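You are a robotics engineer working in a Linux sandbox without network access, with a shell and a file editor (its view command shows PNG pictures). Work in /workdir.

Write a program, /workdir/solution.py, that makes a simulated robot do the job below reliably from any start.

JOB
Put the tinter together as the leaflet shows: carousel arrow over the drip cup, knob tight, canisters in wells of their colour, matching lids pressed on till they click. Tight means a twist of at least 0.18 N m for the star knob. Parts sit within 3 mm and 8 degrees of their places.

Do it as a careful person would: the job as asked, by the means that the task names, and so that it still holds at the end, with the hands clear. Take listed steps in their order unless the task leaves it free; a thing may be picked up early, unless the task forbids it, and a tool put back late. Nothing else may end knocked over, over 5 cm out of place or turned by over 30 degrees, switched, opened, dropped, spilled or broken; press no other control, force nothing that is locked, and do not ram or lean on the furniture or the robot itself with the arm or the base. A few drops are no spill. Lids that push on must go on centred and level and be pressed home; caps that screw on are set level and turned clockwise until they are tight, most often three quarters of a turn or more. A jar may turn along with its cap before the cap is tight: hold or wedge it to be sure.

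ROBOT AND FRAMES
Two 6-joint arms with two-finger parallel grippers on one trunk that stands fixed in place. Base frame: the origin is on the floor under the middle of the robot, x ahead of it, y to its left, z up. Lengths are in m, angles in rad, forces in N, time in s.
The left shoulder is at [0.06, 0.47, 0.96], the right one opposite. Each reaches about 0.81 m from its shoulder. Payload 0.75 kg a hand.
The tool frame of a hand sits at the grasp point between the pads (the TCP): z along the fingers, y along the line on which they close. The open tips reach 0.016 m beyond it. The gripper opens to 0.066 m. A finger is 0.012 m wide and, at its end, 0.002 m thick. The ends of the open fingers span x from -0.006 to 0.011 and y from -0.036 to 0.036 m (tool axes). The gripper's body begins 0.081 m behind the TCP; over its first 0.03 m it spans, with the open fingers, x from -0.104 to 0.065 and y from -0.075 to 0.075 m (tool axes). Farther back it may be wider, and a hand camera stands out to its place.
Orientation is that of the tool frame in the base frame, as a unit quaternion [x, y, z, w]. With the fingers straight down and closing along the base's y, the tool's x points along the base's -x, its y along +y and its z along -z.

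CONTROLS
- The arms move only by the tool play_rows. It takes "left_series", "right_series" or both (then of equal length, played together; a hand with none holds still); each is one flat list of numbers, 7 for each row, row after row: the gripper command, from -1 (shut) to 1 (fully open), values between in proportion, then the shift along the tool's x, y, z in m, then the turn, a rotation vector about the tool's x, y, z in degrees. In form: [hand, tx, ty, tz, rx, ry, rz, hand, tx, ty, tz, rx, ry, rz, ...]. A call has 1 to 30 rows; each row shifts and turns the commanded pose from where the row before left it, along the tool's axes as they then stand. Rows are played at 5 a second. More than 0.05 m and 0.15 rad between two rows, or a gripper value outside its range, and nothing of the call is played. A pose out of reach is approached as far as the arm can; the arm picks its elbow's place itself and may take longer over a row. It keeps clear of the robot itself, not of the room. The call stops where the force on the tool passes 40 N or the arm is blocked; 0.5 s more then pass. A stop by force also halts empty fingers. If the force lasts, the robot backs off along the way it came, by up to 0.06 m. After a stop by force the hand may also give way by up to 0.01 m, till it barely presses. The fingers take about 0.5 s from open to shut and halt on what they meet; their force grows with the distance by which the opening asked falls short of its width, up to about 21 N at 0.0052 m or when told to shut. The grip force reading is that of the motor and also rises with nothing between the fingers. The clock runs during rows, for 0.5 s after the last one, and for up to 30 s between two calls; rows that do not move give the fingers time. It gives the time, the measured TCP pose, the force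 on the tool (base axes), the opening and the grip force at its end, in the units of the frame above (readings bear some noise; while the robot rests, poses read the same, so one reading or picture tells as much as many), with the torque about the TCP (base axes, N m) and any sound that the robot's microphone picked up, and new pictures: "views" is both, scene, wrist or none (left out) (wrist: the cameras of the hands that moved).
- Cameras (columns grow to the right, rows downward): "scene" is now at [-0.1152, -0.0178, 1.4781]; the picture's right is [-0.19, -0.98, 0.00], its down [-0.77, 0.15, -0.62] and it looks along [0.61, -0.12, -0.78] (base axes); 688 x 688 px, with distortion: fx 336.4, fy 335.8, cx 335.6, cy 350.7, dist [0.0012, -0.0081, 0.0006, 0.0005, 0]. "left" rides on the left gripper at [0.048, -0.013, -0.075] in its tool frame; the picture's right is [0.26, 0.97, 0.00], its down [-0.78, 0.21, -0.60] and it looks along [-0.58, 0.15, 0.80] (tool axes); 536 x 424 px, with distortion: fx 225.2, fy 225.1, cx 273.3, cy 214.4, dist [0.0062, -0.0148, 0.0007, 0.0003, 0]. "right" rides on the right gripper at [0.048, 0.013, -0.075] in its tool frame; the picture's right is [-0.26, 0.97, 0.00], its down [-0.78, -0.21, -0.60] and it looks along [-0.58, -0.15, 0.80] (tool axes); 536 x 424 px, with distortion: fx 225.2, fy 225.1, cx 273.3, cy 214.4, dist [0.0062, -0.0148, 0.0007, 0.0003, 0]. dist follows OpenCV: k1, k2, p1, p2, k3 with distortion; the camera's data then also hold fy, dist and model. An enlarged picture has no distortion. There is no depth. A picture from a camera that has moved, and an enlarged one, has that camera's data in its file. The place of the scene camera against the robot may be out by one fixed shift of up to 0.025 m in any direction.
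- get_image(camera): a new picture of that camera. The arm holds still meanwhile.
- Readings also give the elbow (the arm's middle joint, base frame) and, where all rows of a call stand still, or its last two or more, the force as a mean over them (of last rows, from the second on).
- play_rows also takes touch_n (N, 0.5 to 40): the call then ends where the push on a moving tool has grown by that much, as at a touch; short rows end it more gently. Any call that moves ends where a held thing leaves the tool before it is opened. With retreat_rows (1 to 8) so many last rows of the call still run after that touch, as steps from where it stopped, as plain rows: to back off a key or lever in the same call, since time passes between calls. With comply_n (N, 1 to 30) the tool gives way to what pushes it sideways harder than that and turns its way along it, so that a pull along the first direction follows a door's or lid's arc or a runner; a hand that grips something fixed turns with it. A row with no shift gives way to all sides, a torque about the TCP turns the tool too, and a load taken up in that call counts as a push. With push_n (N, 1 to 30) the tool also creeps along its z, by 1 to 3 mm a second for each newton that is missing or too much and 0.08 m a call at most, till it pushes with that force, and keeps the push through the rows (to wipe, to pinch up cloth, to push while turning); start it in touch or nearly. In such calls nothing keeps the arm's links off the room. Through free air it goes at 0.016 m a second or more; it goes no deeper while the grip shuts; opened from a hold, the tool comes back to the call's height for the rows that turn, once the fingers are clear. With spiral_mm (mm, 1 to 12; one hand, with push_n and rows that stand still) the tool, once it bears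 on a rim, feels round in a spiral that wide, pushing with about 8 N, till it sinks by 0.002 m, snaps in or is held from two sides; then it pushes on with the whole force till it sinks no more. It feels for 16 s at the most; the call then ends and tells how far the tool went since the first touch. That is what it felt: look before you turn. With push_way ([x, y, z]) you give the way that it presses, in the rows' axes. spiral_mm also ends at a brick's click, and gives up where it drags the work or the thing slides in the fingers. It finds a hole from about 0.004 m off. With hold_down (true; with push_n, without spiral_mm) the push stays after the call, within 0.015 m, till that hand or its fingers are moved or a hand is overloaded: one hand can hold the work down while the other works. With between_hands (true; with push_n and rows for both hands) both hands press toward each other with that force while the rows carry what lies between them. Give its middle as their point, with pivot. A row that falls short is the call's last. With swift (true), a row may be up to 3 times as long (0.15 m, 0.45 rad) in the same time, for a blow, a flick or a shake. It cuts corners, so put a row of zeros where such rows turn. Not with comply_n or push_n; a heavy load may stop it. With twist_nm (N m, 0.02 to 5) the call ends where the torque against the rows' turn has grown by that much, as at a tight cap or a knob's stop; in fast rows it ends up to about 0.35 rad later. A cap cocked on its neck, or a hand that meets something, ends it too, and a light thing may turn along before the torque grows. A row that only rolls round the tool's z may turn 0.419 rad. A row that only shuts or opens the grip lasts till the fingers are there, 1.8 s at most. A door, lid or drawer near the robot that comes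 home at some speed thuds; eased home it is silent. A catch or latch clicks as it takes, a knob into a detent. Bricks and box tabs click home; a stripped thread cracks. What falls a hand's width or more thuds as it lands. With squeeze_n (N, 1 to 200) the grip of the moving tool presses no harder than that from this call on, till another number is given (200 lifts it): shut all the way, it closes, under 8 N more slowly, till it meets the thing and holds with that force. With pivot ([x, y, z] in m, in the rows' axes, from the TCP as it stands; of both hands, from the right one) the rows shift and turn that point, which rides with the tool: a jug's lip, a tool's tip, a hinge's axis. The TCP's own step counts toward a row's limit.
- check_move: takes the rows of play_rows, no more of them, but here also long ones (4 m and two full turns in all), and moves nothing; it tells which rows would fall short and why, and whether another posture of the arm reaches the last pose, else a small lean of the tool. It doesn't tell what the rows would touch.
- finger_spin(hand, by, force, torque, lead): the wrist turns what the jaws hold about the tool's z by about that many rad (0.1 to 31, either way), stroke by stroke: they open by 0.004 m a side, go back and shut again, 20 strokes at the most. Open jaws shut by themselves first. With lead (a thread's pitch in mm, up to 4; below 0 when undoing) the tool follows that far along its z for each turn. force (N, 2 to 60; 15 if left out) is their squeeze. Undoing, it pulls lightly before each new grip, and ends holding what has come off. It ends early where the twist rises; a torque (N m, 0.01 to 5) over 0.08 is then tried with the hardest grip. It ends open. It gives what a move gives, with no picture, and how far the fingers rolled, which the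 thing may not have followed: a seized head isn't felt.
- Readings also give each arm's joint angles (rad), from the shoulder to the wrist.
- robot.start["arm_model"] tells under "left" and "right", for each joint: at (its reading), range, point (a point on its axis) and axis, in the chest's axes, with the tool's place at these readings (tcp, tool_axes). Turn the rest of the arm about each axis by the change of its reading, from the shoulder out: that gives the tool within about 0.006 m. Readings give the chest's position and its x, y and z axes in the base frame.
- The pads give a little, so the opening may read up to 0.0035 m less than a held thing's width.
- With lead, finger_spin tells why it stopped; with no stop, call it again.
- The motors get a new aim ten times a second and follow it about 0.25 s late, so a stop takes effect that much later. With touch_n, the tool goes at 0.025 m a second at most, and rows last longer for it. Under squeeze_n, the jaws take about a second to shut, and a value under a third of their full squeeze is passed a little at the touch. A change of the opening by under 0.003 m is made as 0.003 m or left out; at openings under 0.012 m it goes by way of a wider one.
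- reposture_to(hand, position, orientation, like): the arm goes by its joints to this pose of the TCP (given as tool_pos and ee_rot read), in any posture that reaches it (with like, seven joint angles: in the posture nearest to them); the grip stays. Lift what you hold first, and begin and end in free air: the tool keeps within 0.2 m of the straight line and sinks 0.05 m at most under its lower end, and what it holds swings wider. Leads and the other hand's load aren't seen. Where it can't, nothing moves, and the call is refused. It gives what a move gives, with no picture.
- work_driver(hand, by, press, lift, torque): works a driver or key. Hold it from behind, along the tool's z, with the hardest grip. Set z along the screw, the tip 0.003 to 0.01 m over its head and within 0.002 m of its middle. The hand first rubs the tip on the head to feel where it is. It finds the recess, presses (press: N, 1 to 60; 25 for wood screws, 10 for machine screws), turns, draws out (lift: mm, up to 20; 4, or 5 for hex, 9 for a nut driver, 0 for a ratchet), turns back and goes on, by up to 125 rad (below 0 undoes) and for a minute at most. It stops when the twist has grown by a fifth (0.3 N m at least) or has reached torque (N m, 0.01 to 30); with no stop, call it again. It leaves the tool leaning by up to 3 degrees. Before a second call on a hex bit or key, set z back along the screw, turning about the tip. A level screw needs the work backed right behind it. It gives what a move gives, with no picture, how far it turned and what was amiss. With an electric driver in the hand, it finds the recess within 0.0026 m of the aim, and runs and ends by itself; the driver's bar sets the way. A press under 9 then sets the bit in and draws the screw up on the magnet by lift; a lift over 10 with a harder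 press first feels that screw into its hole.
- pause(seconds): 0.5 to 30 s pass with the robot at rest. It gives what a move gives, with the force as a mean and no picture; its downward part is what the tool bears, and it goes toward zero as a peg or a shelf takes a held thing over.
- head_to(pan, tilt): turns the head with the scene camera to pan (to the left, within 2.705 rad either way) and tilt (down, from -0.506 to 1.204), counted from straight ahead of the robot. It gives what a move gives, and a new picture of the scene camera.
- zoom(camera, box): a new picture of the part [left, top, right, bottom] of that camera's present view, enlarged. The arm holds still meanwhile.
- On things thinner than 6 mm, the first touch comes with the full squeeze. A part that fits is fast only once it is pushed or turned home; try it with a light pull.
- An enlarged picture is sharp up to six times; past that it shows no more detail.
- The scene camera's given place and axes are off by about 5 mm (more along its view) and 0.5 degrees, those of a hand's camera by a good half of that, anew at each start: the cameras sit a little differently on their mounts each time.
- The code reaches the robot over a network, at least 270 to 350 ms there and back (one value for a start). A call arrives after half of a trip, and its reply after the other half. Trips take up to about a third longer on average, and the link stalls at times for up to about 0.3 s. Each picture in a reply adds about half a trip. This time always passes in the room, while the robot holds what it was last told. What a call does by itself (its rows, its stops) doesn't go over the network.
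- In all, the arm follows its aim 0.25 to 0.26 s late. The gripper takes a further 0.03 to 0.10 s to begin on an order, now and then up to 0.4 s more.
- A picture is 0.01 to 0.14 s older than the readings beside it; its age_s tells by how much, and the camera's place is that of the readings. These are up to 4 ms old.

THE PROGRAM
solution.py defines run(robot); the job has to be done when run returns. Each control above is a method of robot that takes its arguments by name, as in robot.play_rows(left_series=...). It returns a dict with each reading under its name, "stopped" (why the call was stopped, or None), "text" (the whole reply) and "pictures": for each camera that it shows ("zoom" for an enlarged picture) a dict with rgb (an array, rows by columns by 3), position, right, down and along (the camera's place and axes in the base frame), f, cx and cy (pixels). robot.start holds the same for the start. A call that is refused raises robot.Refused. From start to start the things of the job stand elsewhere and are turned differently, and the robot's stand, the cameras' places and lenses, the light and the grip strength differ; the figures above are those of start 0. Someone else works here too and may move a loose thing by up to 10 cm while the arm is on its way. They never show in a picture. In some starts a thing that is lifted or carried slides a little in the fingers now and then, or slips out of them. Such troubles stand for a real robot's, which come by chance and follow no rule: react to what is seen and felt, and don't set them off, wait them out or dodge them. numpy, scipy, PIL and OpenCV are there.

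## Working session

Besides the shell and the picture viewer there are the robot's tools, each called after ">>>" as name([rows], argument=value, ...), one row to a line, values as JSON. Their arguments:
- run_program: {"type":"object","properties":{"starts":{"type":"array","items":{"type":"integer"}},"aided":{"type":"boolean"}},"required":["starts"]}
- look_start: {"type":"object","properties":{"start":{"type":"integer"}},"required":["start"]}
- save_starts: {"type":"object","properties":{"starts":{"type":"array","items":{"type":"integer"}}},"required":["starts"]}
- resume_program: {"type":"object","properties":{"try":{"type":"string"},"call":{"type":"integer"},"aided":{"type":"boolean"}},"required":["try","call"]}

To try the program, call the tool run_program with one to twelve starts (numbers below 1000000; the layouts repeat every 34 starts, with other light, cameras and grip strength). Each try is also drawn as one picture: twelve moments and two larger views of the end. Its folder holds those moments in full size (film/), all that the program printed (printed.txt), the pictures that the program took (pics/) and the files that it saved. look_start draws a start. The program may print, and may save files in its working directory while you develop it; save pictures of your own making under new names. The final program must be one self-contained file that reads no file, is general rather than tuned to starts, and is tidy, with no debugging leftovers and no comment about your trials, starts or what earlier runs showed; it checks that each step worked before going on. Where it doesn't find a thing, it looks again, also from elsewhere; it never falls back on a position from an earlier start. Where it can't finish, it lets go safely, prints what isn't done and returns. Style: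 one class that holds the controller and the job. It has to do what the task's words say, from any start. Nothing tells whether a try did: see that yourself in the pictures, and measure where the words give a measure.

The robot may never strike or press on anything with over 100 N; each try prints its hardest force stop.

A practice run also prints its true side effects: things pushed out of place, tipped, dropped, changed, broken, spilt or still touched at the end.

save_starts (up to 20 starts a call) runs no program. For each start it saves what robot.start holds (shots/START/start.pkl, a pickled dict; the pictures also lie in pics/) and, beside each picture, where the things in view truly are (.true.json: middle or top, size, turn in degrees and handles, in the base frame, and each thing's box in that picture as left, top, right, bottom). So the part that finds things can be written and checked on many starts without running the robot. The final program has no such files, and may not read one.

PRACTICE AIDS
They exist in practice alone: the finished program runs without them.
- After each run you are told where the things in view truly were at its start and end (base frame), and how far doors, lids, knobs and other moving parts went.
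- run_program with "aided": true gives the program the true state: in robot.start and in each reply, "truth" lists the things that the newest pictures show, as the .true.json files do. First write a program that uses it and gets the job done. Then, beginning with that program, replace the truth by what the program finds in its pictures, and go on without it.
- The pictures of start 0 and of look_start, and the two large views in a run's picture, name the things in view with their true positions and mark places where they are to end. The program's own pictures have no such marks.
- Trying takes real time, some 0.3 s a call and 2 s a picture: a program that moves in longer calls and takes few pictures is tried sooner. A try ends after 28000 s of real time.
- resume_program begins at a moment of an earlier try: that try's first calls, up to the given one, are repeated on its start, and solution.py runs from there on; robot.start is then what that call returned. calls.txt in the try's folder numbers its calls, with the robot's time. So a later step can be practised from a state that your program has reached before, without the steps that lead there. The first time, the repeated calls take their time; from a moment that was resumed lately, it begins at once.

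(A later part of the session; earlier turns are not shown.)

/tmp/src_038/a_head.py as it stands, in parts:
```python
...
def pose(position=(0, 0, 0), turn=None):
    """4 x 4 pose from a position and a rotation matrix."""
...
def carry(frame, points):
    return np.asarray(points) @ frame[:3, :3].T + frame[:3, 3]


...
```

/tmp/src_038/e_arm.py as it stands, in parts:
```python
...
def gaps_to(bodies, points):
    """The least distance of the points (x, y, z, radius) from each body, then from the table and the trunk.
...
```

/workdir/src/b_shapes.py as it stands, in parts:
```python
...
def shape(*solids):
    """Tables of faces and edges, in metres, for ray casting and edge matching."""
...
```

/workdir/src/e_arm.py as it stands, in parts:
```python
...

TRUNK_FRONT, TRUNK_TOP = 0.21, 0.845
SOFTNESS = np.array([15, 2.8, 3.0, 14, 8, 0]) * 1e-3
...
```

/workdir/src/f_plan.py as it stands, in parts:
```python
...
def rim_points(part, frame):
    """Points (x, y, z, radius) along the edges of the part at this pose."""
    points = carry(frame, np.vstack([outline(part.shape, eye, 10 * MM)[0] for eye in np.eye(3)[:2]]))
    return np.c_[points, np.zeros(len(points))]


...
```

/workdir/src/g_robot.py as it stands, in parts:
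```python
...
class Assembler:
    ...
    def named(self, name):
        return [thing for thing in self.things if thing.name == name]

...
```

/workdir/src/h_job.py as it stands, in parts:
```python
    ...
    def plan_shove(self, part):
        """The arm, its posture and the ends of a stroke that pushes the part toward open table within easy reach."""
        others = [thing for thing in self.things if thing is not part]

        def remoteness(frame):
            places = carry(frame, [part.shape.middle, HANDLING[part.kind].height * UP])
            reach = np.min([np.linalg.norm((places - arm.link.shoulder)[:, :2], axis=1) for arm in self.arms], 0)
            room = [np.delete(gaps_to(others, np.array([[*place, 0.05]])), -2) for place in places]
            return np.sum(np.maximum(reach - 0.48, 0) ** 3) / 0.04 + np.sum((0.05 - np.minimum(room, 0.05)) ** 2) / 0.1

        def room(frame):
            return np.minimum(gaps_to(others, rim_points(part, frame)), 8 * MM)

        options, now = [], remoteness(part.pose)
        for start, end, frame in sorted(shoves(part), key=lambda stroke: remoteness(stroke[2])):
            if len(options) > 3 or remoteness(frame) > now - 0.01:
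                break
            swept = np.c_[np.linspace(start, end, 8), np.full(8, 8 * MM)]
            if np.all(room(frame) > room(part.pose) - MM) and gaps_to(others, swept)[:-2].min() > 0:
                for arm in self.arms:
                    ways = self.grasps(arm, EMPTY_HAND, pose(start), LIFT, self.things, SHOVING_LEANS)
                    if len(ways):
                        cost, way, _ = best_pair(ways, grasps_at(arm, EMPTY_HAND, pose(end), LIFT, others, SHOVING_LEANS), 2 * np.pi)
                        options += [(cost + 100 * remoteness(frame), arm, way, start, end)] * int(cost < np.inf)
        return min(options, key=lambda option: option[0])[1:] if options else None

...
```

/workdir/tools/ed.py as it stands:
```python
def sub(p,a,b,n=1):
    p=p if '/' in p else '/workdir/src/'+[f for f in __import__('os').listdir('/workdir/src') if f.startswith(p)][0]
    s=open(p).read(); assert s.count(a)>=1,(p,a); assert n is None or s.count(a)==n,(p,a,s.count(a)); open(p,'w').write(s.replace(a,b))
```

```bash
cd /workdir && cat src/b_shapes.py src/d_search.py
```

```text
# ---------------------------------------------------------------- shapes of the parts (mm)

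PAINT = {
    'table': (176, 147, 102), 'base': (108, 124, 130), 'disc': (47, 46, 46), 'black': (26, 20, 15),
    'white': (236, 228, 212), 'orange': (243, 118, 28), 'brass': (185, 140, 22), 'steel': (150, 145, 140),
    'rod': (136, 110, 66), 'wood': (190, 148, 80), 'screw': (100, 88, 82), 'bore': (10, 9, 9),
    'shaded': (155, 144, 120), 'mirror': (98, 76, 40), 'paper': (215, 210, 195),
    'red': (192, 30, 12), 'green': (28, 124, 54), 'blue': (18, 80, 168), 'yellow': (242, 188, 12)}
WELL_ANGLES = {'green': 45 * DEG, 'red': 135 * DEG, 'blue': -45 * DEG, 'yellow': -135 * DEG}
TURN_PERIOD = {'canister': 360 * DEG, 'stirrer': 180 * DEG, 'knob': 60 * DEG}
WELL_RADIUS, BARREL_OFFSET, RING_OFFSET = 60.0, 36.0, -90.0


def lathe(*profile, at=(0, 0), gap=(0, 0)):
    """A turned solid. Each (radius, height, paint, shade) also colours the face up to the next one;
    gap is the direction and half width of a sector that is left out."""
    return 'lathe', profile, at, gap


def prism(corners, bottom, top, paint, shade=0.7):
    """A convex upright prism, corners anticlockwise; shade is that of its sides."""
    return 'prism', np.array(corners, float), (bottom, top), (paint, shade)


def block(corners, paint):
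    """The convex solid round these corners."""
    return 'block', np.array(corners, float), None, paint


def oblong(x0, x1, y0, y1, angle=0.0):
    return np.array([(x0, y0), (x1, y0), (x1, y1), (x0, y1)]) @ rotation(UP * angle)[:2, :2].T


def shape(*solids):
    """Tables of faces and edges, in metres, for ray casting and edge matching."""
    faces, colours, circles, prisms, lines = [], [], [], [], []
    for kind, outline, where, more in solids:
        if kind == 'lathe':
            sector = [np.cos(more[0]), np.sin(more[0]), np.cos(more[1]) if more[1] else 2.0]
            circles += [[*np.array([*where, r, z]) * MM, *sector] for r, z, *_ in outline if r]
            for (r0, z0, paint, shade), (r1, z1, *_) in zip(outline, outline[1:]):
                faces.append([*np.array([*where, r0, z0, r1, z1]) * MM, *sector])
                colours.append(np.array(PAINT[paint]) * shade)
            continue
        if kind == 'block':
            hull = ConvexHull(outline * MM)
            prisms.append((hull.equations[:, :3], -hull.equations[:, 3], np.tile(PAINT[more], (hull.nsimplex, 1))))
            lines += [outline[list(pair)] * MM for pair in {p for s in hull.simplices for p in combinations(sorted(s), 2)}]
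            continue
        low, high = (np.c_[outline, np.full(len(outline), z)] * MM for z in where)
        normals = np.cross(np.roll(low, -1, 0) - low, UP)
        normals = np.vstack([normals / np.linalg.norm(normals, axis=1)[:, None], UP, -UP])
        offsets = np.sum(normals * np.vstack([low, high[0], low[0]]), 1)
        prisms.append((normals, offsets, np.outer([more[1]] * len(low) + [1, more[1]], PAINT[more[0]])))
        lines += list(zip(high, np.roll(high, -1, 0)))
        if where[1] - where[0] > 1:
            lines += list(zip(low, np.roll(low, -1, 0))) + list(zip(low, high))
    circles, lines = np.array(circles).reshape(-1, 7), np.array(lines).reshape(-1, 2, 3)
    rims = np.vstack([circles[:, [0, 1, 3]] + np.outer(circles[:, 2], way) for way in ((1, 1, 0), (-1, -1, 0))])
    extent = np.vstack([rims, lines.reshape(-1, 3)])
    low, high = extent.min(0), extent.max(0)
    return Record(faces=np.array(faces).reshape(-1, 9), colours=np.array(colours).reshape(-1, 3), circles=circles,
                  prisms=prisms, lines=lines, middle=(low + high) / 2, half=(high - low) / 2,
                  reach=np.linalg.norm(high - low) / 2)


def carousel_solids():
    yield lathe((0, 0, 'disc', .6), (114, 0, 'disc', .55), (114, 6, 'disc', 1), (18, 6, 'disc', .55),
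                (18, 34, 'disc', 1.1), (8.4, 34, 'bore', 1), (8.4, 0))
    yield prism([(-82, 13.3), (-108, 0), (-82, -13.3)], 6, 6.2, 'white')
    for paint, angle in WELL_ANGLES.items():
        at = WELL_RADIUS * np.array([np.cos(angle), np.sin(angle)])
        yield lathe((27, 6, paint, .7), (27, 17, paint, 1), (23.3, 17, paint, .7), (23.3, 6), at=at, gap=(angle, 42 * DEG))
        yield lathe((23.3, 6.4, paint, .85), (0, 6.4), at=at)
        for y0, y1 in ((11, 13.8), (-13.8, -11)):
            yield prism(oblong(90, 103, y0, y1, angle), 6, 17, paint, 0.85)


def base_solids():
    yield prism(oblong(-124.7, 69.8, -64.8, 64.8), 0, 6, 'base', 0.8)
    yield lathe((32, 6, 'base', 1.1), (22.6, 22, 'base', .85), (22.6, 64, 'base', .6), (45, 64, 'base', .9),
                (45, 70, 'base', 1), (8, 70, 'bore', 2), (8, 105.8, 'bore', 2), (6, 108, 'bore', 2),
                (3.8, 108, 'bore', 2), (3.8, 125, 'shaded', 1), (0, 125))
    yield lathe((26.7, 6, 'base', .65), (26.7, 12.7, 'base', 1.12), (23.2, 12.7, 'base', .65), (23.2, 8, 'base', 1), (0, 8), at=(RING_OFFSET, 0))
    yield lathe((3.5, 70, 'steel', .55), (3.5, 76.6, 'steel', 1.3), (0, 76.6), at=(-33, 0))
    for at in oblong(-113, 59, -53, 53):
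        yield lathe((3.6, 6.3, 'screw', 1), (0, 6.3), at=at)


def canister_solids(paint, foot, barrel):
    yield lathe((0, 0, foot, .85), (23, 0, foot, 1), (23, 25.6, paint, .8), (23, 57.4, 'white', .88),
                (23, 73.8, 'white', 1), (20.4, 73.8, 'shaded', .65), (20.4, 4, 'shaded', .17), (0, 4))
    yield lathe((0, 0, barrel, 1), (9.8, 0, barrel, 1), (9.8, 58, 'steel', 1), (6.9, 58, 'bore', 1), (6.9, 3, 'bore', 1),
                (0, 3), at=(BARREL_OFFSET, 0))


FINGER = np.array([(-1, 0, 16.8), (8.9, 0, 16.8), (8.9, 2, 16.8), (-1, 2, 16.8), (20.2, 25.7, -39), (19, 5.4, -36),
                   (-26.2, 7, -54), (-26.2, 28, -54)])
KNUCKLE = np.array([(19, 5, -36), (20.2, 26, -39), (28, 27, -46), (28, 5, -46), (28, 29, -68), (28, 4, -68),
                    (-26.2, 6.5, -54), (-26.2, 4, -68), (-26.2, 29, -68)])
LID = [(6.1, 3, .6), (9.1, 0, 1), (18.5, 0, .6), (19.8, 2.5, .6), (19.8, 6, .65), (24, 6, .7), (24, 16, 1), (6.1, 16, .4), (6.1, 3, .4)]
STAR = [(16.3 * np.cos(a * DEG), 16.3 * np.sin(a * DEG)) for k in range(0, 360, 60) for a in (k - 7, k + 7)]
SHAPES = {
    'base': shape(*base_solids()),
    'carousel': shape(*carousel_solids()),
    'cup': shape(lathe((0, 0, 'white', 1), (22.8, 0, 'white', .85), (22.8, 32, 'white', 1), (20.4, 32, 'white', .55),
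                       (20.4, 4.5, 'white', .35), (0, 4.5))),
    'spacer': shape(lathe((8.3, 0, 'brass', .5), (15, 0, 'brass', .6), (15, 9, 'brass', 1), (8.3, 9, 'brass', .25),
                          (8.3, 0.2, 'table', .25), (0, 0.2))),
    'knob': shape(lathe((0, 0, 'black', 1), (12.4, 0, 'black', 1), (12.4, 16)), prism(STAR, 16, 27.4, 'black', 1)),
    'stirrer': shape(lathe((0, 0, 'black', 1), (19.4, 0, 'black', 1), (19.4, 4.4, 'black', 1), (5, 4.4, 'black', 1),
                           (5, 105, 'black', 1), (2.5, 108, 'black', 1), (0, 108)),
                     prism(oblong(-16.6, 16.6, -1.5, 1.5), 4.4, 44, 'black', 1)),
    'plunger': shape(lathe((0, 0, 'rod', 1), (6.4, 0, 'rod', 1), (6.4, 88.5, 'orange', .7), (9.4, 88.5, 'orange', .9),
                           (9.4, 104.2, 'orange', 1), (7.7, 106, 'orange', 1), (0, 106))),
    'finger': shape(block(FINGER, 'black')),
    'other finger': shape(block(FINGER * [1, -1, 1], 'black')),
    'leaflet': shape(block([(x, y, z) for y in (-210, 210) for x, z in ((0, 0), (151, 264), (156, 261), (5, 0))], 'paper')),
    'rack': shape(prism(oblong(-18, 18, -102.4, 102.4), 0, 30, 'wood', 0.7))}
for _paint in WELL_ANGLES:
    SHAPES[_paint + ' canister'] = shape(*canister_solids(_paint, 'shaded', 'mirror'))
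    SHAPES[f'fallen {_paint} canister'] = shape(*canister_solids(_paint, 'white', 'screw'))
    SHAPES[_paint + ' lid'] = shape(lathe(*((r, z, _paint, shade) for r, z, shade in LID)))
    SHAPES[f'fallen {_paint} lid'] = shape(lathe(*((r, z, _paint, 0.8) for r, z, _ in LID)))


def handling(height, width, mouths, period=None, weight=0.2, blinding=False, room=16):
    """How a kind of part is taken (mm, N): the height and width at which it is gripped, the heights over its seat at
    which it has to enter something, the turn after which it looks the same to the fingers (None if it is round),
    whether it fills the hand camera's view, and how much wider than it the fingers open."""
    return Record(height=height * MM, width=width * MM, opening=(width + room) * MM, mouths=np.array(mouths) * MM,
                  period=period, weight=weight, blinding=blinding)


HANDLING = {
    'cup': handling(22, 45.6, [4.7]), 'carousel': handling(26, 36, [55, 36, 6.6], 360 * DEG, weight=3.7, blinding=True),
    'spacer': handling(9, 30, [21, 4]), 'knob': handling(22, 31.6, [4.6]),
    'canister': handling(67, 46, [10.6], 360 * DEG, weight=0.7), 'stirrer': handling(97, 10, [70]),
    'lid': handling(11, 48, [41, 2.6]), 'plunger': handling(97, 18.8, [55])}
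MID_SHAFT = handling(55, 10, [70])
EMPTY_HAND = Record(handling=handling(9.5, 0, [], room=0))


def body(name, frame):
    """A thing on the map; its own token makes it equal to itself alone."""
    thing = Record(token=object(), name=name, kind=name.split()[-1], seat=None, fast=False, seen=0, support=0.0,
                   missed=False, excused=False)
    settle(thing, frame)
    return thing


def settle(thing, frame):
    """Gives a thing its pose, with the looks that go with it and its usual grip."""
    thing.pose, thing.handling = frame, HANDLING.get(thing.kind)
    thing.shape = SHAPES.get(thing.name if stands(frame) else 'fallen ' + thing.name, SHAPES[thing.name])


def lying(foot, middle, slope=0.0, roll=0.0):
    """A part on its side: the height of its foot and the way to its middle (mm), its axis' slope and its roll about that."""
    return pose(np.array([-middle, 0, foot]) * MM, about_y((90 - slope) * DEG) @ about_z(roll * DEG))


def flipped(height):
    return pose(height * MM * UP, about_y(np.pi))


FALLEN = {'cup': [lying(22.8, 16), flipped(32)], 'spacer': [lying(15, 4.5)], 'knob': [lying(12.3, 14, 8), flipped(27.4)],
          'canister': [lying(23, 37, roll=180), flipped(73.8)], 'lid': [lying(24, 8), flipped(16)],
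          'stirrer': [lying(19.8, 54, -8.2, 50), lying(19.4, 54, 1.5, 50)], 'plunger': [lying(6.4, 53, 1.9)]}


# ---------------------------------------------------------------- finding parts on the table

def panorama(views):
    """One wide view from several enlargements by the same camera."""
    first = views[0]
    camera, corners = first.given, []
    for view in views:
        height, width = view.blind.shape
        ways = rays(view, view.given, [(0, 0), (width, 0), (0, height), (width, height)])
        corners.append(project(first, camera, camera[:3, 3] + ways))
    low, high = np.min(corners, (0, 1)), np.max(corners, (0, 1))
    width, height = (high - low).astype(int)
    whole = Record(rgb=np.zeros((height, width, 3), np.float32), blind=np.ones((height, width), np.uint8),
                   focal=first.focal, centre=first.centre - low, given=camera, slopes={})
    for view, corner in zip(views, corners):
        frame = np.float32([(0, 0), (1, 0), (0, 1), (1, 1)]) * np.float32(view.blind.shape[::-1])
        warp = cv2.getPerspectiveTransform(frame, np.float32(corner - low))
        new = (cv2.warpPerspective(1 - view.blind, warp, (width, height)) > 0) & (whole.blind > 0)
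        rgb = cv2.warpPerspective(view.rgb, warp, (width, height))
        if np.any(whole.blind == 0):
            both = (cv2.warpPerspective(1 - view.blind, warp, (width, height)) > 0) & ~new
            rgb *= whole.rgb[both].mean(0) / rgb[both].mean(0) if both.any() else 1
        whole.rgb[new], whole.blind[new] = rgb[new], 0
    return whole


def table_spots(pitch, ahead=(0.22, 0.86), aside=(-0.78, 0.60)):
    x, y = np.meshgrid(np.arange(*ahead, pitch), np.arange(*aside, pitch))
    return np.c_[x.ravel(), y.ravel(), np.full(x.size, TABLE_Z)]


def tint(rgb):
    """Hue and brightness, on scales where a difference of 1 means another paint."""
    rgb = np.asarray(rgb, np.float32) + 12
    light = rgb.sum(-1, keepdims=True)
    return np.concatenate([rgb / light / 0.1, np.log(light) / 0.75], -1)


def resemblance(seen, expected):
    """0 to 1: how alike two tints are."""
    return 1 / (1 + 0.7 * np.sum((seen - expected) ** 2, -1)) ** 2


def sampled(image, pixels):
    column, row = np.moveaxis(np.clip(pixels + 0.5, 0, np.array(image.shape[1::-1]) - 1).astype(int), -1, 0)
    return image[row, column]


def balance(view, camera):
    """Gives the view its tints, corrected for exposure and colour cast by the colour of the table."""
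    rgb = np.where(view.blind[..., None], np.nan, view.rgb)
    table = np.nanmedian(sampled(rgb, project(view, camera, table_spots(0.01, (0.28, 0.76), (-0.6, 0.5)))), 0)
    view.tints = tint(rgb * (PAINT['table'] / table))


def cleared(view, camera, known):
    """The view with the known things, and all that lies beyond the table, painted over in the table's tint."""
    bare = np.uint8(resemblance(view.tints, tint(PAINT['table'])) > 0.6)
    bare = cv2.morphologyEx(bare, cv2.MORPH_OPEN, np.ones((int(view.focal[0] / 25),) * 2, np.uint8))
    table = cv2.fillConvexPoly(0 * bare, cv2.convexHull(cv2.findNonZero(bare)), 1) if bare.any() else bare
    grid = np.mgrid[1:bare.shape[1]:3, 1:bare.shape[0]:3].T
    owner = cast(known, camera[:3, 3], rays(view, camera, grid.reshape(-1, 2)))[2].reshape(grid.shape[:2])
    free = cv2.resize(cv2.erode(np.uint8(owner < 0), None), bare.shape[::-1], interpolation=cv2.INTER_NEAREST) & table & ~view.blind
    return Record(**{**vars(view), 'tints': np.where(free[..., None], view.tints, tint(PAINT['table']))})


def patch_round(view, camera, thing, count=56):
    """A square grid of pixels that covers the body."""
    middle = carry(thing.pose, thing.shape.middle)
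    half = 1.2 * thing.shape.reach * view.focal[0] / carry(inverse(camera), middle)[2]
    steps = np.linspace(-half, half, count)
    return project(view, camera, middle) + np.stack(np.meshgrid(steps, steps), -1).reshape(-1, 2)


def telling(tints):
    """Which of these tints can be told from the table's."""
    return resemblance(tints, tint(PAINT['table'])) < 0.5


def swatches(view, camera, thing, count=56):
    """Points on a body, the more the more telling its paint, points just round it, and the tints expected there."""
    ways = rays(view, camera, patch_round(view, camera, thing, count))
    depth, colour, owner = cast([thing], camera[:3, 3], ways)
    apart, nearest = distance_transform_edt(owner.reshape(count, count) < 0, return_indices=True)
    points = camera[:3, 3] + ways * depth.reshape(count, count)[tuple(nearest)].reshape(-1, 1)
    dice, tints = np.random.default_rng(0), tint(colour)
    weights = telling(tints) * (1 - resemblance(tints, tint(PAINT['table']))) ** 2
    inside = dice.choice(len(ways), (24, 3), p=weights / weights.sum(dtype=float))
    chosen = np.c_[inside, dice.choice(np.flatnonzero((apart > 1.5) & (apart < 4)), 24)].ravel()
    return points[chosen], tints[chosen]


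def likely_poses(view, camera, name, rest, yaws, spots):
    """Yields poses on the table for a shape that rests like this, first those whose colours best suit the picture.

    A yaw of None stands for a round shape."""
    eye, scored = camera[:3, 3], []
    bearings = np.arctan2(*(spots - eye)[:, 1::-1].T)
    middle = np.linalg.norm(project(view, camera, spots) - np.array(view.blind.shape[::-1]) / 2, axis=1).argmin()
    for yaw in yaws:
        turns = bearings if yaw is None else np.full(len(spots), yaw)
        stand = upright(spots[middle], turns[middle])
        points, tints = swatches(view, camera, body(name, stand @ rest))
        left = np.arange(len(spots))
        for used in (16, len(points)):
            left = left[:len(spots) // 15 + 200] if used > 16 else left
            x, y, z = carry(inverse(stand), points[:used]).T
            c, s = np.cos(turns[left, None]), np.sin(turns[left, None])
            places = spots[left, None] + np.stack([c * x - s * y, s * x + c * y, z + 0 * c], -1)
            alike = resemblance(sampled(view.tints, project(view, camera, places)), tints[:used])
            shown = np.sum(~np.isnan(alike), 1)
            scores = np.nansum(np.log(0.05 + alike), 1) / np.maximum(shown, 1) - 9 * (shown < 0.35 * used)
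            left, scores = left[np.argsort(-scores)], np.sort(scores)[::-1]
        scored.append(np.c_[scores, spots[left], turns[left]])
    scored = np.vstack(scored)
    while len(scored):
        best = scored[scored[:, 0].argmax()]
        yield upright(best[1:4], best[4]) @ rest
        turned = (np.abs(wrapped(scored[:, 4] - best[4])) > 35 * DEG) & lies(rest)
        scored = scored[turned | (np.linalg.norm(scored[:, 1:4] - best[1:4], axis=1) > 0.022)]


def best_turn(view, camera, known, thing):
    """The pose of a body, turned about its own axis to where its edges best suit the picture."""
    scores = {}
    for turn in np.arange(0, TURN_PERIOD[thing.kind], 7.5 * DEG):
        trial = body(thing.name, thing.pose @ upright([0, 0, 0], turn))
        edges = visible_edges(view, camera, known + [trial], [len(known)], 2.5)
        gaps, likes = match_edges(view, edges, 3)
        scores[turn] = np.sum(likes / (1 + (gaps / 2) ** 2) - 0.2)
    return thing.pose @ upright([0, 0, 0], max(scores, key=scores.get))


def best_roll(view, camera, thing):
    """The pose of a lying body, rolled about its own axis to where its colours best suit the picture."""
    pixels = patch_round(view, camera, thing)
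    seen, ways = sampled(view.tints, pixels), rays(view, camera, pixels)
    frames = [thing.pose @ upright([0, 0, 0], turn) for turn in np.arange(0, 360, 6) * DEG]
    return max((frame for frame in frames if frame[2, 0] > -0.42), key=lambda frame: np.nansum(
        np.log(0.05 + resemblance(seen, tint(cast([body(thing.name, frame)], camera[:3, 3], ways)[1])))))


def turned_over(thing):
    return thing.pose @ flipped(2 * thing.shape.half[2] / MM)


def other_side_shows(view, camera, thing):
    """About 0 where the picture shows a body shaded as it stands on the map, and 1 where as it would be if turned over."""
    pixels = patch_round(view, camera, thing, 80)
    _, (this, that), owners = zip(*(cast([Record(pose=frame, shape=SHAPES[thing.name])], camera[:3, 3], rays(view, camera, pixels))
                                    for frame in (thing.pose, turned_over(thing))))
    inside = cv2.erode(np.uint8(np.min(owners, 0) == 0).reshape(80, 80), None).ravel() > sampled(view.blind, pixels)
    if inside.sum() < 50:
        return 0.0
    seen, other = ((tone(rgb) - tone(this))[inside] for rgb in (sampled(view.rgb, pixels), that))
    return np.sum(seen * (other - other.mean(0))) / np.sum((other - other.mean(0)) ** 2)


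def tumbled(thing):
    """How far a lying part may be from where it was taken to be; it may be propped on something."""
    axis = thing.pose[:3, 2]
    return spread(2.5, 3, 0.2, 2, 1.5, 4, about_z(np.arctan2(axis[1], axis[0])))


def refitted(view, camera, known, thing):
    """A copy of a standing body, fitted anew as one that may be some millimetres off and turned."""
    trial, doubt = body(thing.name, thing.pose), spread(3, 3, 0, 0, 0, 5)
    bodies, index = known + [trial], len(known)
    edges = visible_edges(view, camera, bodies, [index])
    trial.pose = nudged(trial.pose, rough_step(view, camera, edges, trial.pose[:3, 3], doubt))
    for reaches in ((7, 4), (4, 2, 2)):
        if trial.kind in TURN_PERIOD:
            trial.pose = best_turn(view, camera, known, trial)
        fit([view], camera, FIXED, bodies, {index: doubt}, reaches)
    return trial


def colour_support(view, camera, bodies, index):
    """How well the picture shows the body's colours where they differ from the table's."""
    pixels = patch_round(view, camera, bodies[index], 40)
    _, colour, owner = cast(bodies, camera[:3, 3], rays(view, camera, pixels))
    seen = sampled(view.tints, pixels)
    own = (owner == index) & telling(tint(colour)) & ~np.isnan(seen[:, 0])
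    return resemblance(seen[own], tint(colour[own])).sum() / max(own.sum(), 5)


def cover(view, camera, thing):
    """The share that a body covers of what isn't table in the picture round it."""
    pixels = patch_round(view, camera, thing)
    strange = telling(sampled(view.tints, pixels))
    return np.sum(cast([thing], camera[:3, 3], rays(view, camera, pixels))[2][strange] == 0) / max(strange.sum(), 1)


def in_view(view, camera, spots):
    return spots[np.all(np.abs(project(view, camera, spots) / view.blind.shape[::-1] - 0.5) < 0.5, 1)]


def score(view, camera, bodies, index):
    thing = bodies[index]
    return thing.support * min(thing.seen / 17, 1) * colour_support(view, camera, bodies, index)


def search_fallen(view, camera, known, name, count):
    """Fallen bodies of this name that the view may show beside the known ones, with scores."""
    kind, found = name.split()[-1], []
    view, spots = cleared(view, camera, known), in_view(view, camera, table_spots(0.003))
    strange = cv2.blur(np.float32(telling(view.tints)), (int(view.focal[0] / 50),) * 2)
    spots = spots[sampled(strange, project(view, camera, spots + 0.018 * UP)) > 0.2]
    for rest in FALLEN.get(kind, []) if len(spots) else []:
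        for frame in islice(likely_poses(view, camera, name, rest, HEADINGS[::2] if lies(rest) else [None], spots), 3 * count + 5):
            thing = body(name, frame)
            bodies, index, doubt = known + [thing], len(known), tumbled(thing) if lies(rest) else spread(3, 3, 0, 0, 0, 5)
            edges = visible_edges(view, camera, bodies, [index], 3)
            thing.pose = nudged(frame, rough_step(view, camera, edges, frame[:3, 3], 1.5 * doubt))
            fit([view], camera, FIXED, bodies, {index: doubt}, (4, 2))
            if kind in TURN_PERIOD and thing.support > 0.25:
                thing.pose = best_roll(view, camera, thing)
                fit([view], camera, FIXED, bodies, {index: doubt}, (3, 2))
            if (plain := score(view, camera, bodies, index)) > 0.14:
                thing.score = plain * cover(view, camera, thing)
                found.append(thing)
    return found


def search(view, camera, known, name, count):
    """Standing bodies of this name that the view may show beside the known ones, with scores."""
    kind, large = name.split()[-1], SHAPES[name].reach > 0.08
    spots = table_spots(0.007, (0.6, 0.86), (-0.25, 0.35)) if kind == 'leaflet' else table_spots(0.007 if large else 0.003)
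    spots, rest = in_view(view, camera, spots), pose(UP * 6 * MM * (kind == 'plunger'))
    yaws = {'leaflet': range(-20, 21, 5), 'base': range(-40, 41, 10), 'carousel': range(0, 360, 20)}.get(kind)
    found, doubt = [], spread(12, 12, 0, 0, 0, 6) if large else spread(3, 3, 0, 0, 0, 5)
    frames = likely_poses(view, camera, name, rest, [None] if yaws is None else np.array(yaws) * DEG, spots)
    free = (frame for frame in frames if not any(clash(body(name, frame), other) for other in known))
    for frame in islice(free, 2 * count + 3):
        thing = body(name, frame)
        bodies, index = known + [thing], len(known)
        if large:
            edges = visible_edges(view, camera, bodies, [index], 3)
            thing.pose = nudged(frame, rough_step(view, camera, edges, frame[:3, 3], doubt))
        fit([view], camera, FIXED, bodies, {index: doubt}, (6, 3, 2))
        if yaws is None and kind in TURN_PERIOD and thing.support > 0.3:
            thing.pose = best_turn(view, camera, known, thing)
            fit([view], camera, FIXED, bodies, {index: doubt}, (3, 2))
        thing.score = score(view, camera, bodies, index)
        found.append(thing)
    return [thing for thing in found if thing.score > (0.05 if large else 0.15)]


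def best_apart(found, known, count):
    """The likeliest of the bodies that were found, so far as they clash with nothing."""
    chosen = []
    for thing in sorted(found, key=lambda other: -other.score):
        if len(chosen) < count and not any(clash(thing, other) for other in known + chosen):
            chosen.append(thing)
    return chosen


def clash(one, other):
    """Whether the middle of one body lies within the other's bounds, or nearly."""
    if (one.kind, other.kind) == ('plunger', 'rack') or lies(one.pose) and stands(other.pose) and one.name != other.name:
        return False
    gaps = carry(inverse(other.pose) @ one.pose, one.shape.middle * UP) - other.shape.middle
    depth = one.shape.half[2] if stands(one.pose) and stands(other.pose) else 0.008
    return np.all(np.abs(gaps) < other.shape.half * [0.7, 0.7, 1] + [0.008, 0.008, depth])
```

```bash
cd /workdir && cat tools/ed.py && cat dev/harness.py && cat dev/dry_wide.py
```

```text
def sub(p,a,b,n=1):
    p=p if '/' in p else '/workdir/src/'+[f for f in __import__('os').listdir('/workdir/src') if f.startswith(p)][0]
    s=open(p).read(); assert s.count(a)>=1,(p,a); assert n is None or s.count(a)==n,(p,a,s.count(a)); open(p,'w').write(s.replace(a,b))
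exec(open('/workdir/tools/lib.py').read())
import io, traceback, copyreg
class _P(pickle.Pickler):
    def persistent_id(self,o):
        for n,s in SHAPES.items():
            if o is s: return n
        return None
class _U(pickle.Unpickler):
    def persistent_load(self,p): return SHAPES[p]
def dump(o,path):
    with open(path,'wb') as f: _P(f).dump(o)
def undump(path):
    with open(path,'rb') as f: return _U(f).load()
class Proxy:
    def __init__(s,r): s.r=r; s.start=r.start; s.Refused=r.Refused; s.n=0; s.last=r.start; s.log=[]
    def __getattr__(s,k):
        f=getattr(s.r,k)
        def g(**a):
            s.n+=1
            try: r=f(**a)
            except s.Refused as e:
                with open('trace.txt','a') as o: print('   REFUSED',k,{x:np.round(y,3).tolist() if isinstance(y,list) else y for x,y in a.items()},file=o)
                raise
            if 'time_s' in r: s.last=r
            s.log.append((s.n,k,a,{x:y for x,y in r.items() if x!='pictures'})); return r
        return g
def fmt(x):
    if isinstance(x,np.ndarray): return '['+' '.join('%.1f'%v if abs(v)>=1 or True else '%.2f'%v for v in x.ravel())+']'
    if isinstance(x,(float,np.floating)): return '%.2f'%x
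    return str(x)
class Enough(Exception): pass
class Dev(Assembler):
    nlook=0; traces=None; pictures=True
    def say(s,*a):
        with open('trace.txt','a') as f: print('%d t%.0f'%(s.robot.n,s.robot.last['time_s']),*map(fmt,a),file=f)
        if a[0] in ('STOP',): print('%d t%.0f'%(s.robot.n,s.robot.last['time_s']),*[fmt(x)[:90] for x in a],flush=True)
    def take(s,arm,part,way):
        stood=stands(part.pose); Assembler.take(s,arm,part,way)
        if not stood or len(s.undone())>s.cfg.get('dropfrom',20): return
        drops=s.cfg.get('drop',{}); k=part.name if part.name in drops else part.kind
        if drops.get(k):
            tilt=drops[k].pop(0)
            if tilt is not None:
                if tilt: s.glide(arm,nudged(arm.tool,np.r_[0,0,0,tilt*DEG*arm.tool[:3,1]]))
                s.say('DROPPING',part.name); wide=min((arm.width+.008)/.033-1,1)
                s.robot.play_rows(**{arm.name+'_series':[wide,0,0,0,0,0,0]*3})
                s.moved(arm,s.robot.play_rows(**{arm.name+'_series':[-1,0,0,0,0,0,0]}))
                s.look(arm)
    def look(s,arm,unsure=None):
        with open('looks.pkl','ab') as f: _P(f).dump((s.robot.n+1,arm.name,unsure,s.things,s.arms))
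        return Assembler.look(s,arm,unsure)
    def heard(s,reply): return reply.get('heard') or ''
    def truth(s,n): return [(t['centre'],t['yaw']) for t in s.robot.last.get('truth',[]) if n in t['name']]
    def trace(s,tag,arm,q,way,free,goal):
        s.traces=(s.traces or [])+[(s.robot.n,arm.name,q,arm.joints,way,free,arm.bias,arm.held and arm.held.kind,step_between(goal,arm.tool))]
    def shown(s,tag,view,cam):
        save([overlay(view,cam,s.things,1)],'%s_%d.jpg'%(tag,s.robot.n),1)
    def looked(s,arm,views,before,cam,slid):
        low=[(t.name,int(t.seen),round(float(t.support),2)) for t in s.things if t.seen>=20 and t.support<.45 and t.kind!='leaflet' and t is not arm.held]
        h=arm.held
        s.say('    look',step_between(before,cam)*1e3,*(('held',int(h.seen),h.support,slid*1e3) if h else ()),low or '')
        if s.pictures: save([overlay(v,cam,s.things,2 if k==0 else 1) for k,v in enumerate(views)],'look_%d.jpg'%s.robot.n,len(views))
    def checkpoint(s,step):
        if step==0:
            step=20-len(s.undone())
            if step>=s.cfg['until']<20: raise Enough()
        st={k:v for k,v in vars(s).items() if k not in('robot','traces','prepare')}
        dump((step,st,{k:v for k,v in s.robot.start.items()}),'state_%d.pkl'%s.robot.n); s.say('== checkpoint',step)
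def begin(robot):
    P=Proxy(robot); cfg=json.load(open('/workdir/dev/cfg.json'))
    cfg.update(cfg.get('starts',{}).get(os.getcwd().split('start')[-1],{}))
    if robot.start['time_s']>0:
        step,st,start=undump('/workdir/runs/%s/state_%d.pkl'%(cfg['try'],cfg['call']))
        job=Dev.__new__(Dev); vars(job).update({'postures':[],'shunned':[],**st}); job.robot=P; P.n=cfg['call']; P.start=start
    else:
        job=Dev(P); step=None
    job.cfg=cfg
    for t in job.things: settle(t,t.pose)
    return job,step,cfg
def finish(job):
    job.checkpoint(99)
    pickle.dump((job.robot.log,job.traces),open('log.pkl','wb'))
def run_steps(robot):
    job,step,cfg=begin(robot)
    if step is not None: job.prepare=lambda: None
    try: job.assemble()
    except Enough: pass
    except Exception: traceback.print_exc(file=__import__('sys').stdout)
    finish(job)

def run_drops(robot):
    job,step,cfg=begin(robot)
    try:
        job.prepare()
        for part in [t for k in cfg['kinds'] for t in job.things if t.kind==k]:
            if part not in job.things or not stands(part.pose): continue
            job.cfg['drop']={part.kind:[0]}
            try:
                ways=[(w,a) for a,_,ws in job.takes([part]) for w in ws]
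                if not ways: continue
                w,a=min(ways,key=lambda o:o[0][0]); job.take(a,part,w)
            except RuntimeError as e: job.say('MISHAP',e)
            try:
                for a in job.arms: job.withdraw(a)
                job.survey(); job.checkpoint(1)
                job.say('TRUTH',[(t['name'],t['centre'],t['yaw']) for t in job.robot.last.get('truth',[]) if part.kind in t['name']])
            except RuntimeError as e: job.say('MISHAP',e)
    except Exception: traceback.print_exc(file=__import__('sys').stdout)
    finish(job)

def fling(job,part,x,y,yaws,tilt,height):
    """Takes the part and lets it fall from this tilt at this place."""
    takes=[(a,part,grasps_at(a,part,part.pose,LIFT,job.things,EITHER_LEAN)) for a in job.arms]; moves=[]
    for yaw in yaws:
        for roll in (HEADINGS[::9] if part.handling.period else [0]):
            f=upright([x,y,TABLE_Z+height],yaw*DEG)@pose(turn=about_y(tilt*DEG)@about_z(roll))@pose(-part.shape.middle)
            moves+=job.moves(takes,job.places_for(part,seat_at(f),ANY_LEAN),seat_at(f))
    m=cheapest(moves); job.say('FLING',part.name,m.cost); arm=m.arm
    job.take(arm,part,m.take); job.travel(arm,m.put[3:]); wide=min((arm.width+.012)/.033-1,1)
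    job.robot.play_rows(**{arm.name+'_series':[wide,0,0,0,0,0,0]*4}); arm.jaws=wide
    job.forget(part); arm.held=None; job.moved(arm,job.robot.pause(seconds=1))
    job.withdraw(arm); job.survey(); job.checkpoint(1)
def run_tests(robot):
    job,step,cfg=begin(robot)
    try:
        if step is None: job.prepare()
        for name,host,*where in cfg['tests']:
            try:
                if where:
                    part=min([t for t in job.named(name) if is_loose(t)],key=lambda t:np.linalg.norm(t.pose[:2,3]-where[:2]))
                    fling(job,part,*where)
                if host=='shove':
                    part=[t for t in job.named(name) if not stands(t.pose)][0]; s=job.plan_shove(part)
                    job.say('BEFORE',carry(part.pose,part.shape.middle)*1e3,part.pose[:3,2]*10,s and [np.r_[carry(f,part.shape.middle)*1e3,f[:3,2]*10].round() for a,e,f in shoves(part) if np.allclose(a,s[2]) and np.allclose(e,s[3])])
                    if s: job.shove(part,*s)
                elif host: job.work_through([(name,host)])
            except (RuntimeError,IndexError,AttributeError) as e:
                job.say('MISHAP test',e)
                for a in job.arms: job.withdraw(a)
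                job.survey()
    except Exception: traceback.print_exc(file=__import__('sys').stdout)
    finish(job)
"""Dry runs with one part thrown some way from where it was taken. usage: kind n [layouts] | l,seed ... [-v]"""
import sys
_m=__name__; __name__='x'; exec(open('/workdir/dev/dry_fall.py').read().split('def topple')[0]); __name__=_m
import io,contextlib
def rest_of(kind,rng):
    u=rng.random()
    if kind=='stirrer': return lying(19.8,54,-8.2,rng.uniform(0,180))
    if kind=='canister': return lying(23,37,roll=rng.choice([68.5,-68.5])) if u<.85 else np.eye(4)
    if kind=='plunger': return FALLEN[kind][0]
    if kind=='lid': return FALLEN[kind][1] if u<.5 else np.eye(4)
    if kind=='knob': return FALLEN[kind][0] if u<.5 else FALLEN[kind][1] if u<.75 else np.eye(4)
    if kind=='cup': return FALLEN[kind][0] if u<.5 else FALLEN[kind][1] if u<.65 else np.eye(4)
    return np.eye(4)
def fits(b,others):
    g=gaps_to([t for t in others if t.kind!='carousel' or not t.seat],rim_points(b,b.pose))
    return g[:-2].min()>0 and g[-1]>0.004
def throw(j,part,rng):
    others=[t for t in j.things if t is not part]
    for _ in range(200):
        yaw=rng.uniform(0,2*np.pi); mid=np.r_[part.pose[:2,3]+rng.normal(0,.08,2),TABLE_Z]
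        b=body(part.name,upright(mid,yaw)@rest_of(part.kind,rng))
        if fits(b,others) and mid[0]<.84: break
    j.things=others+[b]; return b,yaw
KINDS={'cup':0,'spacer':2,'knob':3,'canister':4,'stirrer':5,'lid':6,'plunger':7}
def cases(kind,l,seeds):
    k=KINDS[kind]; path='/tmp/cases/%s_%d.pkl'%(kind,l); os.makedirs('/tmp/cases',exist_ok=True)
    j=fresh(l); R=j.robot
    if not os.path.exists(path):
        for s in STEPS[:k]: j.work_through(s)
        states=[]
        while j.undone([STEPS[k]]):
            c=clone(j); c.robot=None; n0=len(j.mv); mk=j.make; got=[]
            def make(moves): got.append(j.things.index(cheapest(moves).part)); mk(moves)
            j.make=make; j.advance(*j.undone([STEPS[k]])[0]); del j.make
            if got: states.append((vars(c),got[0]))
        dump(states,path)
    for seed in seeds:
        rng=np.random.default_rng(100*l+seed); states=undump(path); st,i=states[rng.integers(len(states))]
        c=Dry.__new__(Dry); vars(c).update(st); c.robot=R; c.mv=[]; c.rng=rng
        for t in c.things: settle(t,t.pose)
        for a in c.arms: c.park(a)
        b,yaw=throw(c,c.things[i],rng)
        yield seed,c,b,yaw
if __name__=='__main__':
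    kind=sys.argv[1]; n=int(sys.argv[2]); k=KINDS[kind]
    ONLY=[tuple(map(int,a.split(','))) for a in sys.argv if ',' in a]
    for l in (sorted({o[0] for o in ONLY}) or [int(a) for a in sys.argv[3:] if a.isdigit()] or sorted(L)):
        for seed,c,b,yaw in cases(kind,l,[s for ll,s in ONLY if ll==l] or range(n)):
            c.verbose='-v' in sys.argv; t=time.time(); mid=carry(b.pose,b.shape.middle); rel=mid[:2]-c.named('base')[0].pose[:2,3]; z=b.pose[2,2]
            say=c.say; mis=[]
            def sy(*a):
                if a[0]!='MISHAP': return say(*a)
                mis.append(a[1])
                if len(mis)>3: raise RuntimeError('x')
            c.say=sy
            with contextlib.redirect_stdout(sys.stdout if c.verbose else io.StringIO()):
                try: c.work_through(STEPS[k]); ok='ok  '
                except RuntimeError as e: ok="FAIL"
            far=min(np.linalg.norm(mid[:2]-a.link.shoulder[:2]) for a in c.arms)
            print(kind,'%d,%d'%(l,seed),ok,mid[:2].round(2),'r%.2f far%.2f'%(np.linalg.norm(rel),far),'yaw %.0f z%.0f'%(yaw/DEG,z),'%.0fs'%(time.time()-t),len(mis),{str(x)[:24] for x in mis} or '',' '.join('%s%.0f%s'%(n.split()[-1][:2],x,w[0]) for n,x,w in c.mv if x>3.5 or w!='final'),flush=True)
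```

```bash
cd /workdir; cat dev/t_shove.py; ls runs | tail -20; df -h /workdir | tail -1
```

```text
import sys
_k=__name__; __name__='x'; exec(open('/workdir/dev/dry_wide.py').read()); __name__=_k
ims=[]
for a in sys.argv[1:]:
    kind,l,seed=a.split(',')
    if kind[0]=='0':
        _,st,stt=undump('/workdir/runs/%s/state_%s.pkl'%(kind,l)); c=fresh(0); c.things=st['things']
        for t in c.things: settle(t,t.pose)
        b=[t for t in c.things if not stands(t.pose)][0]
    else: _,c,b,_=next(cases(kind,int(l),[int(seed)]))
    m=carry(b.pose,b.shape.middle); im=np.full((360,360,3),255,np.uint8)
    px=lambda p:(int(180-(p[1]-m[1])*900),int(150-(p[0]-m[0])*900))
    def dots(P,col):
        for p in P: cv2.circle(im,px(p),1,col,-1)
    for t in c.things: dots(rim_points(t,t.pose),(255,0,0) if t is b else (130,130,130))
    cv2.line(im,px([TRUNK_FRONT,-1]),px([TRUNK_FRONT,1]),(0,0,0)); cv2.circle(im,px([.06,-.47]),int(.76*900),(0,200,200)); cv2.putText(im,a,(4,14),0,.5,(0,0,0))
    t=time.time(); s=c.plan_shove(b); print(a,s and (s[0].name,s[1][:3]/[1,DEG,DEG]),'%.0fs'%(time.time()-t))
    if s:
        f=[f for a,e,f in shoves(b) if np.allclose(a,s[2]) and np.allclose(e,s[3])][0]; dots(rim_points(b,f),(0,170,0)); cv2.arrowedLine(im,px(s[2]),px(s[3]),(0,0,255),2)
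    im[-1]=im[:,-1]=0; ims.append(im)
save(ims,'/tmp/m.png',3)
034_start209
035_start210
035_start211
035_start212
035_start213
036_start223
036_start224
036_start225
036_start226
036_start227
036_start228
036_start229
036_start230
037_start210
038_start231
038_start232
038_start233
038_start234
039_start0
039_start6
/dev/vda        252G  8.9G   73G  11% /
```

```bash
cd /workdir && cp -r src /tmp/src_039 && python - <<'E'
exec(open('tools/ed.py').read())
sub('e_','TRUNK_FRONT, TRUNK_TOP = 0.21, 0.845','TRUNK_FRONT, TRUNK_TOP, TABLE_HALF_WIDTH = 0.21, 0.845, 0.6')
sub('h_','''        others = [thing for thing in self.things if thing is not part]

        def remoteness(frame):
            places = carry(frame, [part.shape.middle, HANDLING[part.kind].height * UP])
            reach = np.min([np.linalg.norm((places - arm.link.shoulder)[:, :2], axis=1) for arm in self.arms], 0)
            room = [np.delete(gaps_to(others, np.array([[*place, 0.05]])), -2) for place in places]
            return np.sum(np.maximum(reach - 0.48, 0) ** 3) / 0.04 + np.sum((0.05 - np.minimum(room, 0.05)) ** 2) / 0.1

        def room(frame):
            return np.minimum(gaps_to(others, rim_points(part, frame)), 8 * MM)
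''','''        others, middle = [thing for thing in self.things if thing is not part], self.named('base')[0].pose[1, 3]

        def inland(points):
            return min(TABLE_HALF_WIDTH - np.abs(points[:, 1] - middle).max(), 0.12)

        def remoteness(frame):
            places = carry(frame, [part.shape.middle, HANDLING[part.kind].height * UP])
            reach = np.min([np.linalg.norm((places - arm.link.shoulder)[:, :2], axis=1) for arm in self.arms], 0)
            crowding = [np.maximum(0.05 - np.delete(gaps_to(others, np.array([[*place, 0.05]])), -2), 0) for place in places]
            return np.sum(np.maximum(reach - 0.48, 0) ** 3) / 0.04 + (np.sum(np.square(crowding)) + (0.12 - inland(places)) ** 2) / 0.1

        def room(frame):
            points = rim_points(part, frame)
            return np.r_[np.minimum(gaps_to(others, points), 8 * MM), inland(points)]
''')
E
ls shots | head -40; python dev/t_shove.py 039_start6,$(ls runs/039_start6/state_*.pkl | sed 's/.*state_//;s/.pkl//' | sort -n | head -1),0 2>&1 | tail; ls runs/039_start6/state_*; head -60 runs/039_start6/trace.txt | cut -c1-200 | grep -v survey
```

```text
0
1
10
11
12
13
14
15
16
17
18
19
2
20
21
22
23
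24
25
26
27
28
29
3
30
31
32
33
4
5
6
7
8
9
039_start6,35,0 ('right', array([  5.6447, -45.    , 210.    ])) 2s
runs/039_start6/state_133.pkl
runs/039_start6/state_139.pkl
runs/039_start6/state_35.pkl
runs/039_start6/state_47.pkl
0 t0   travel 0.05 0 0
2 t4   travel 0.05 0 0
7 t6 mount left [1.1 -2.0 -3.3 1.7 -0.0 -1.5] 0.62
8 t6     look [-21.2 13.9 3.2 -39.4 -13.3 26.9] [('red lid', 28, 0.36), ('blue lid', 23, 0.39)]
9 t6 mount right [-1.9 0.9 1.5 -0.3 0.2 -0.1] 0.49
10 t6     look [-11.4 0.2 8.6 34.9 -53.5 12.4] [('red lid', 25, 0.44), ('yellow lid', 29, 0.31), ('spacer', 24, 0.38), ('rack', 26, 0.42)]
10 t6 FLING stirrer 2.58
10 t6   travel 0.05 0 0
15 t30     look [-2.8 0.2 -8.3 15.3 7.9 7.4] [('plunger', 30, 0.43), ('rack', 40, 0.4)]
17 t32     look [-0.0 0.1 -0.2 0.4 0.3 0.5] [('rack', 41, 0.41)]
19 t35   width 8.7 miss [-0.2 0.7 -1.7 8.0 2.2 -1.7] 56 0.82
20 t35     look [-0.0 0.1 -0.1 -0.2 0.1 -0.2] held 57 0.79 [0.1 0.4 0.1 2.5 0.2 1.3] [('rack', 26, 0.31)]
22 t38     look [0.1 -0.0 0.2 -0.3 -0.1 -0.5] held 53 0.83 [-0.4 -0.6 -0.5 -3.6 2.5 1.4] [('rack', 32, 0.28)]
22 t38   travel 0.05 0.04 0.04
29 t50   travel 0.05 0 0
35 t56   seek stirrer (np.float64(0.23), [0.699, -0.599, 0.76], np.float64(-0.1)) (np.float64(0.22), [0.699, -0.599, 0.759], np.float64(-0.1)) (np.float64(0.16), [0.695, -0.593, 0.76], np.float64(-0.1
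35 t56 == checkpoint 1
35 t56 BEFORE [671.3 -552.7 752.7] [-5.1 8.5 -1.3] [array([ 609., -605.,  753.,   -5.,    9.,   -1.])]
35 t56 shove stirrer right [1.7 -30.0 150.0] [691.2 -536.0 740.0] [622.3 -593.9 740.0]
35 t56   travel 0.05 0 0
38 t66     look [-0.6 -1.6 0.7 -7.7 6.7 0.2] 
40 t68     look [-0.6 1.7 1.3 -4.5 -3.0 -3.2] 
43 t76   travel 0.05 0 0
```

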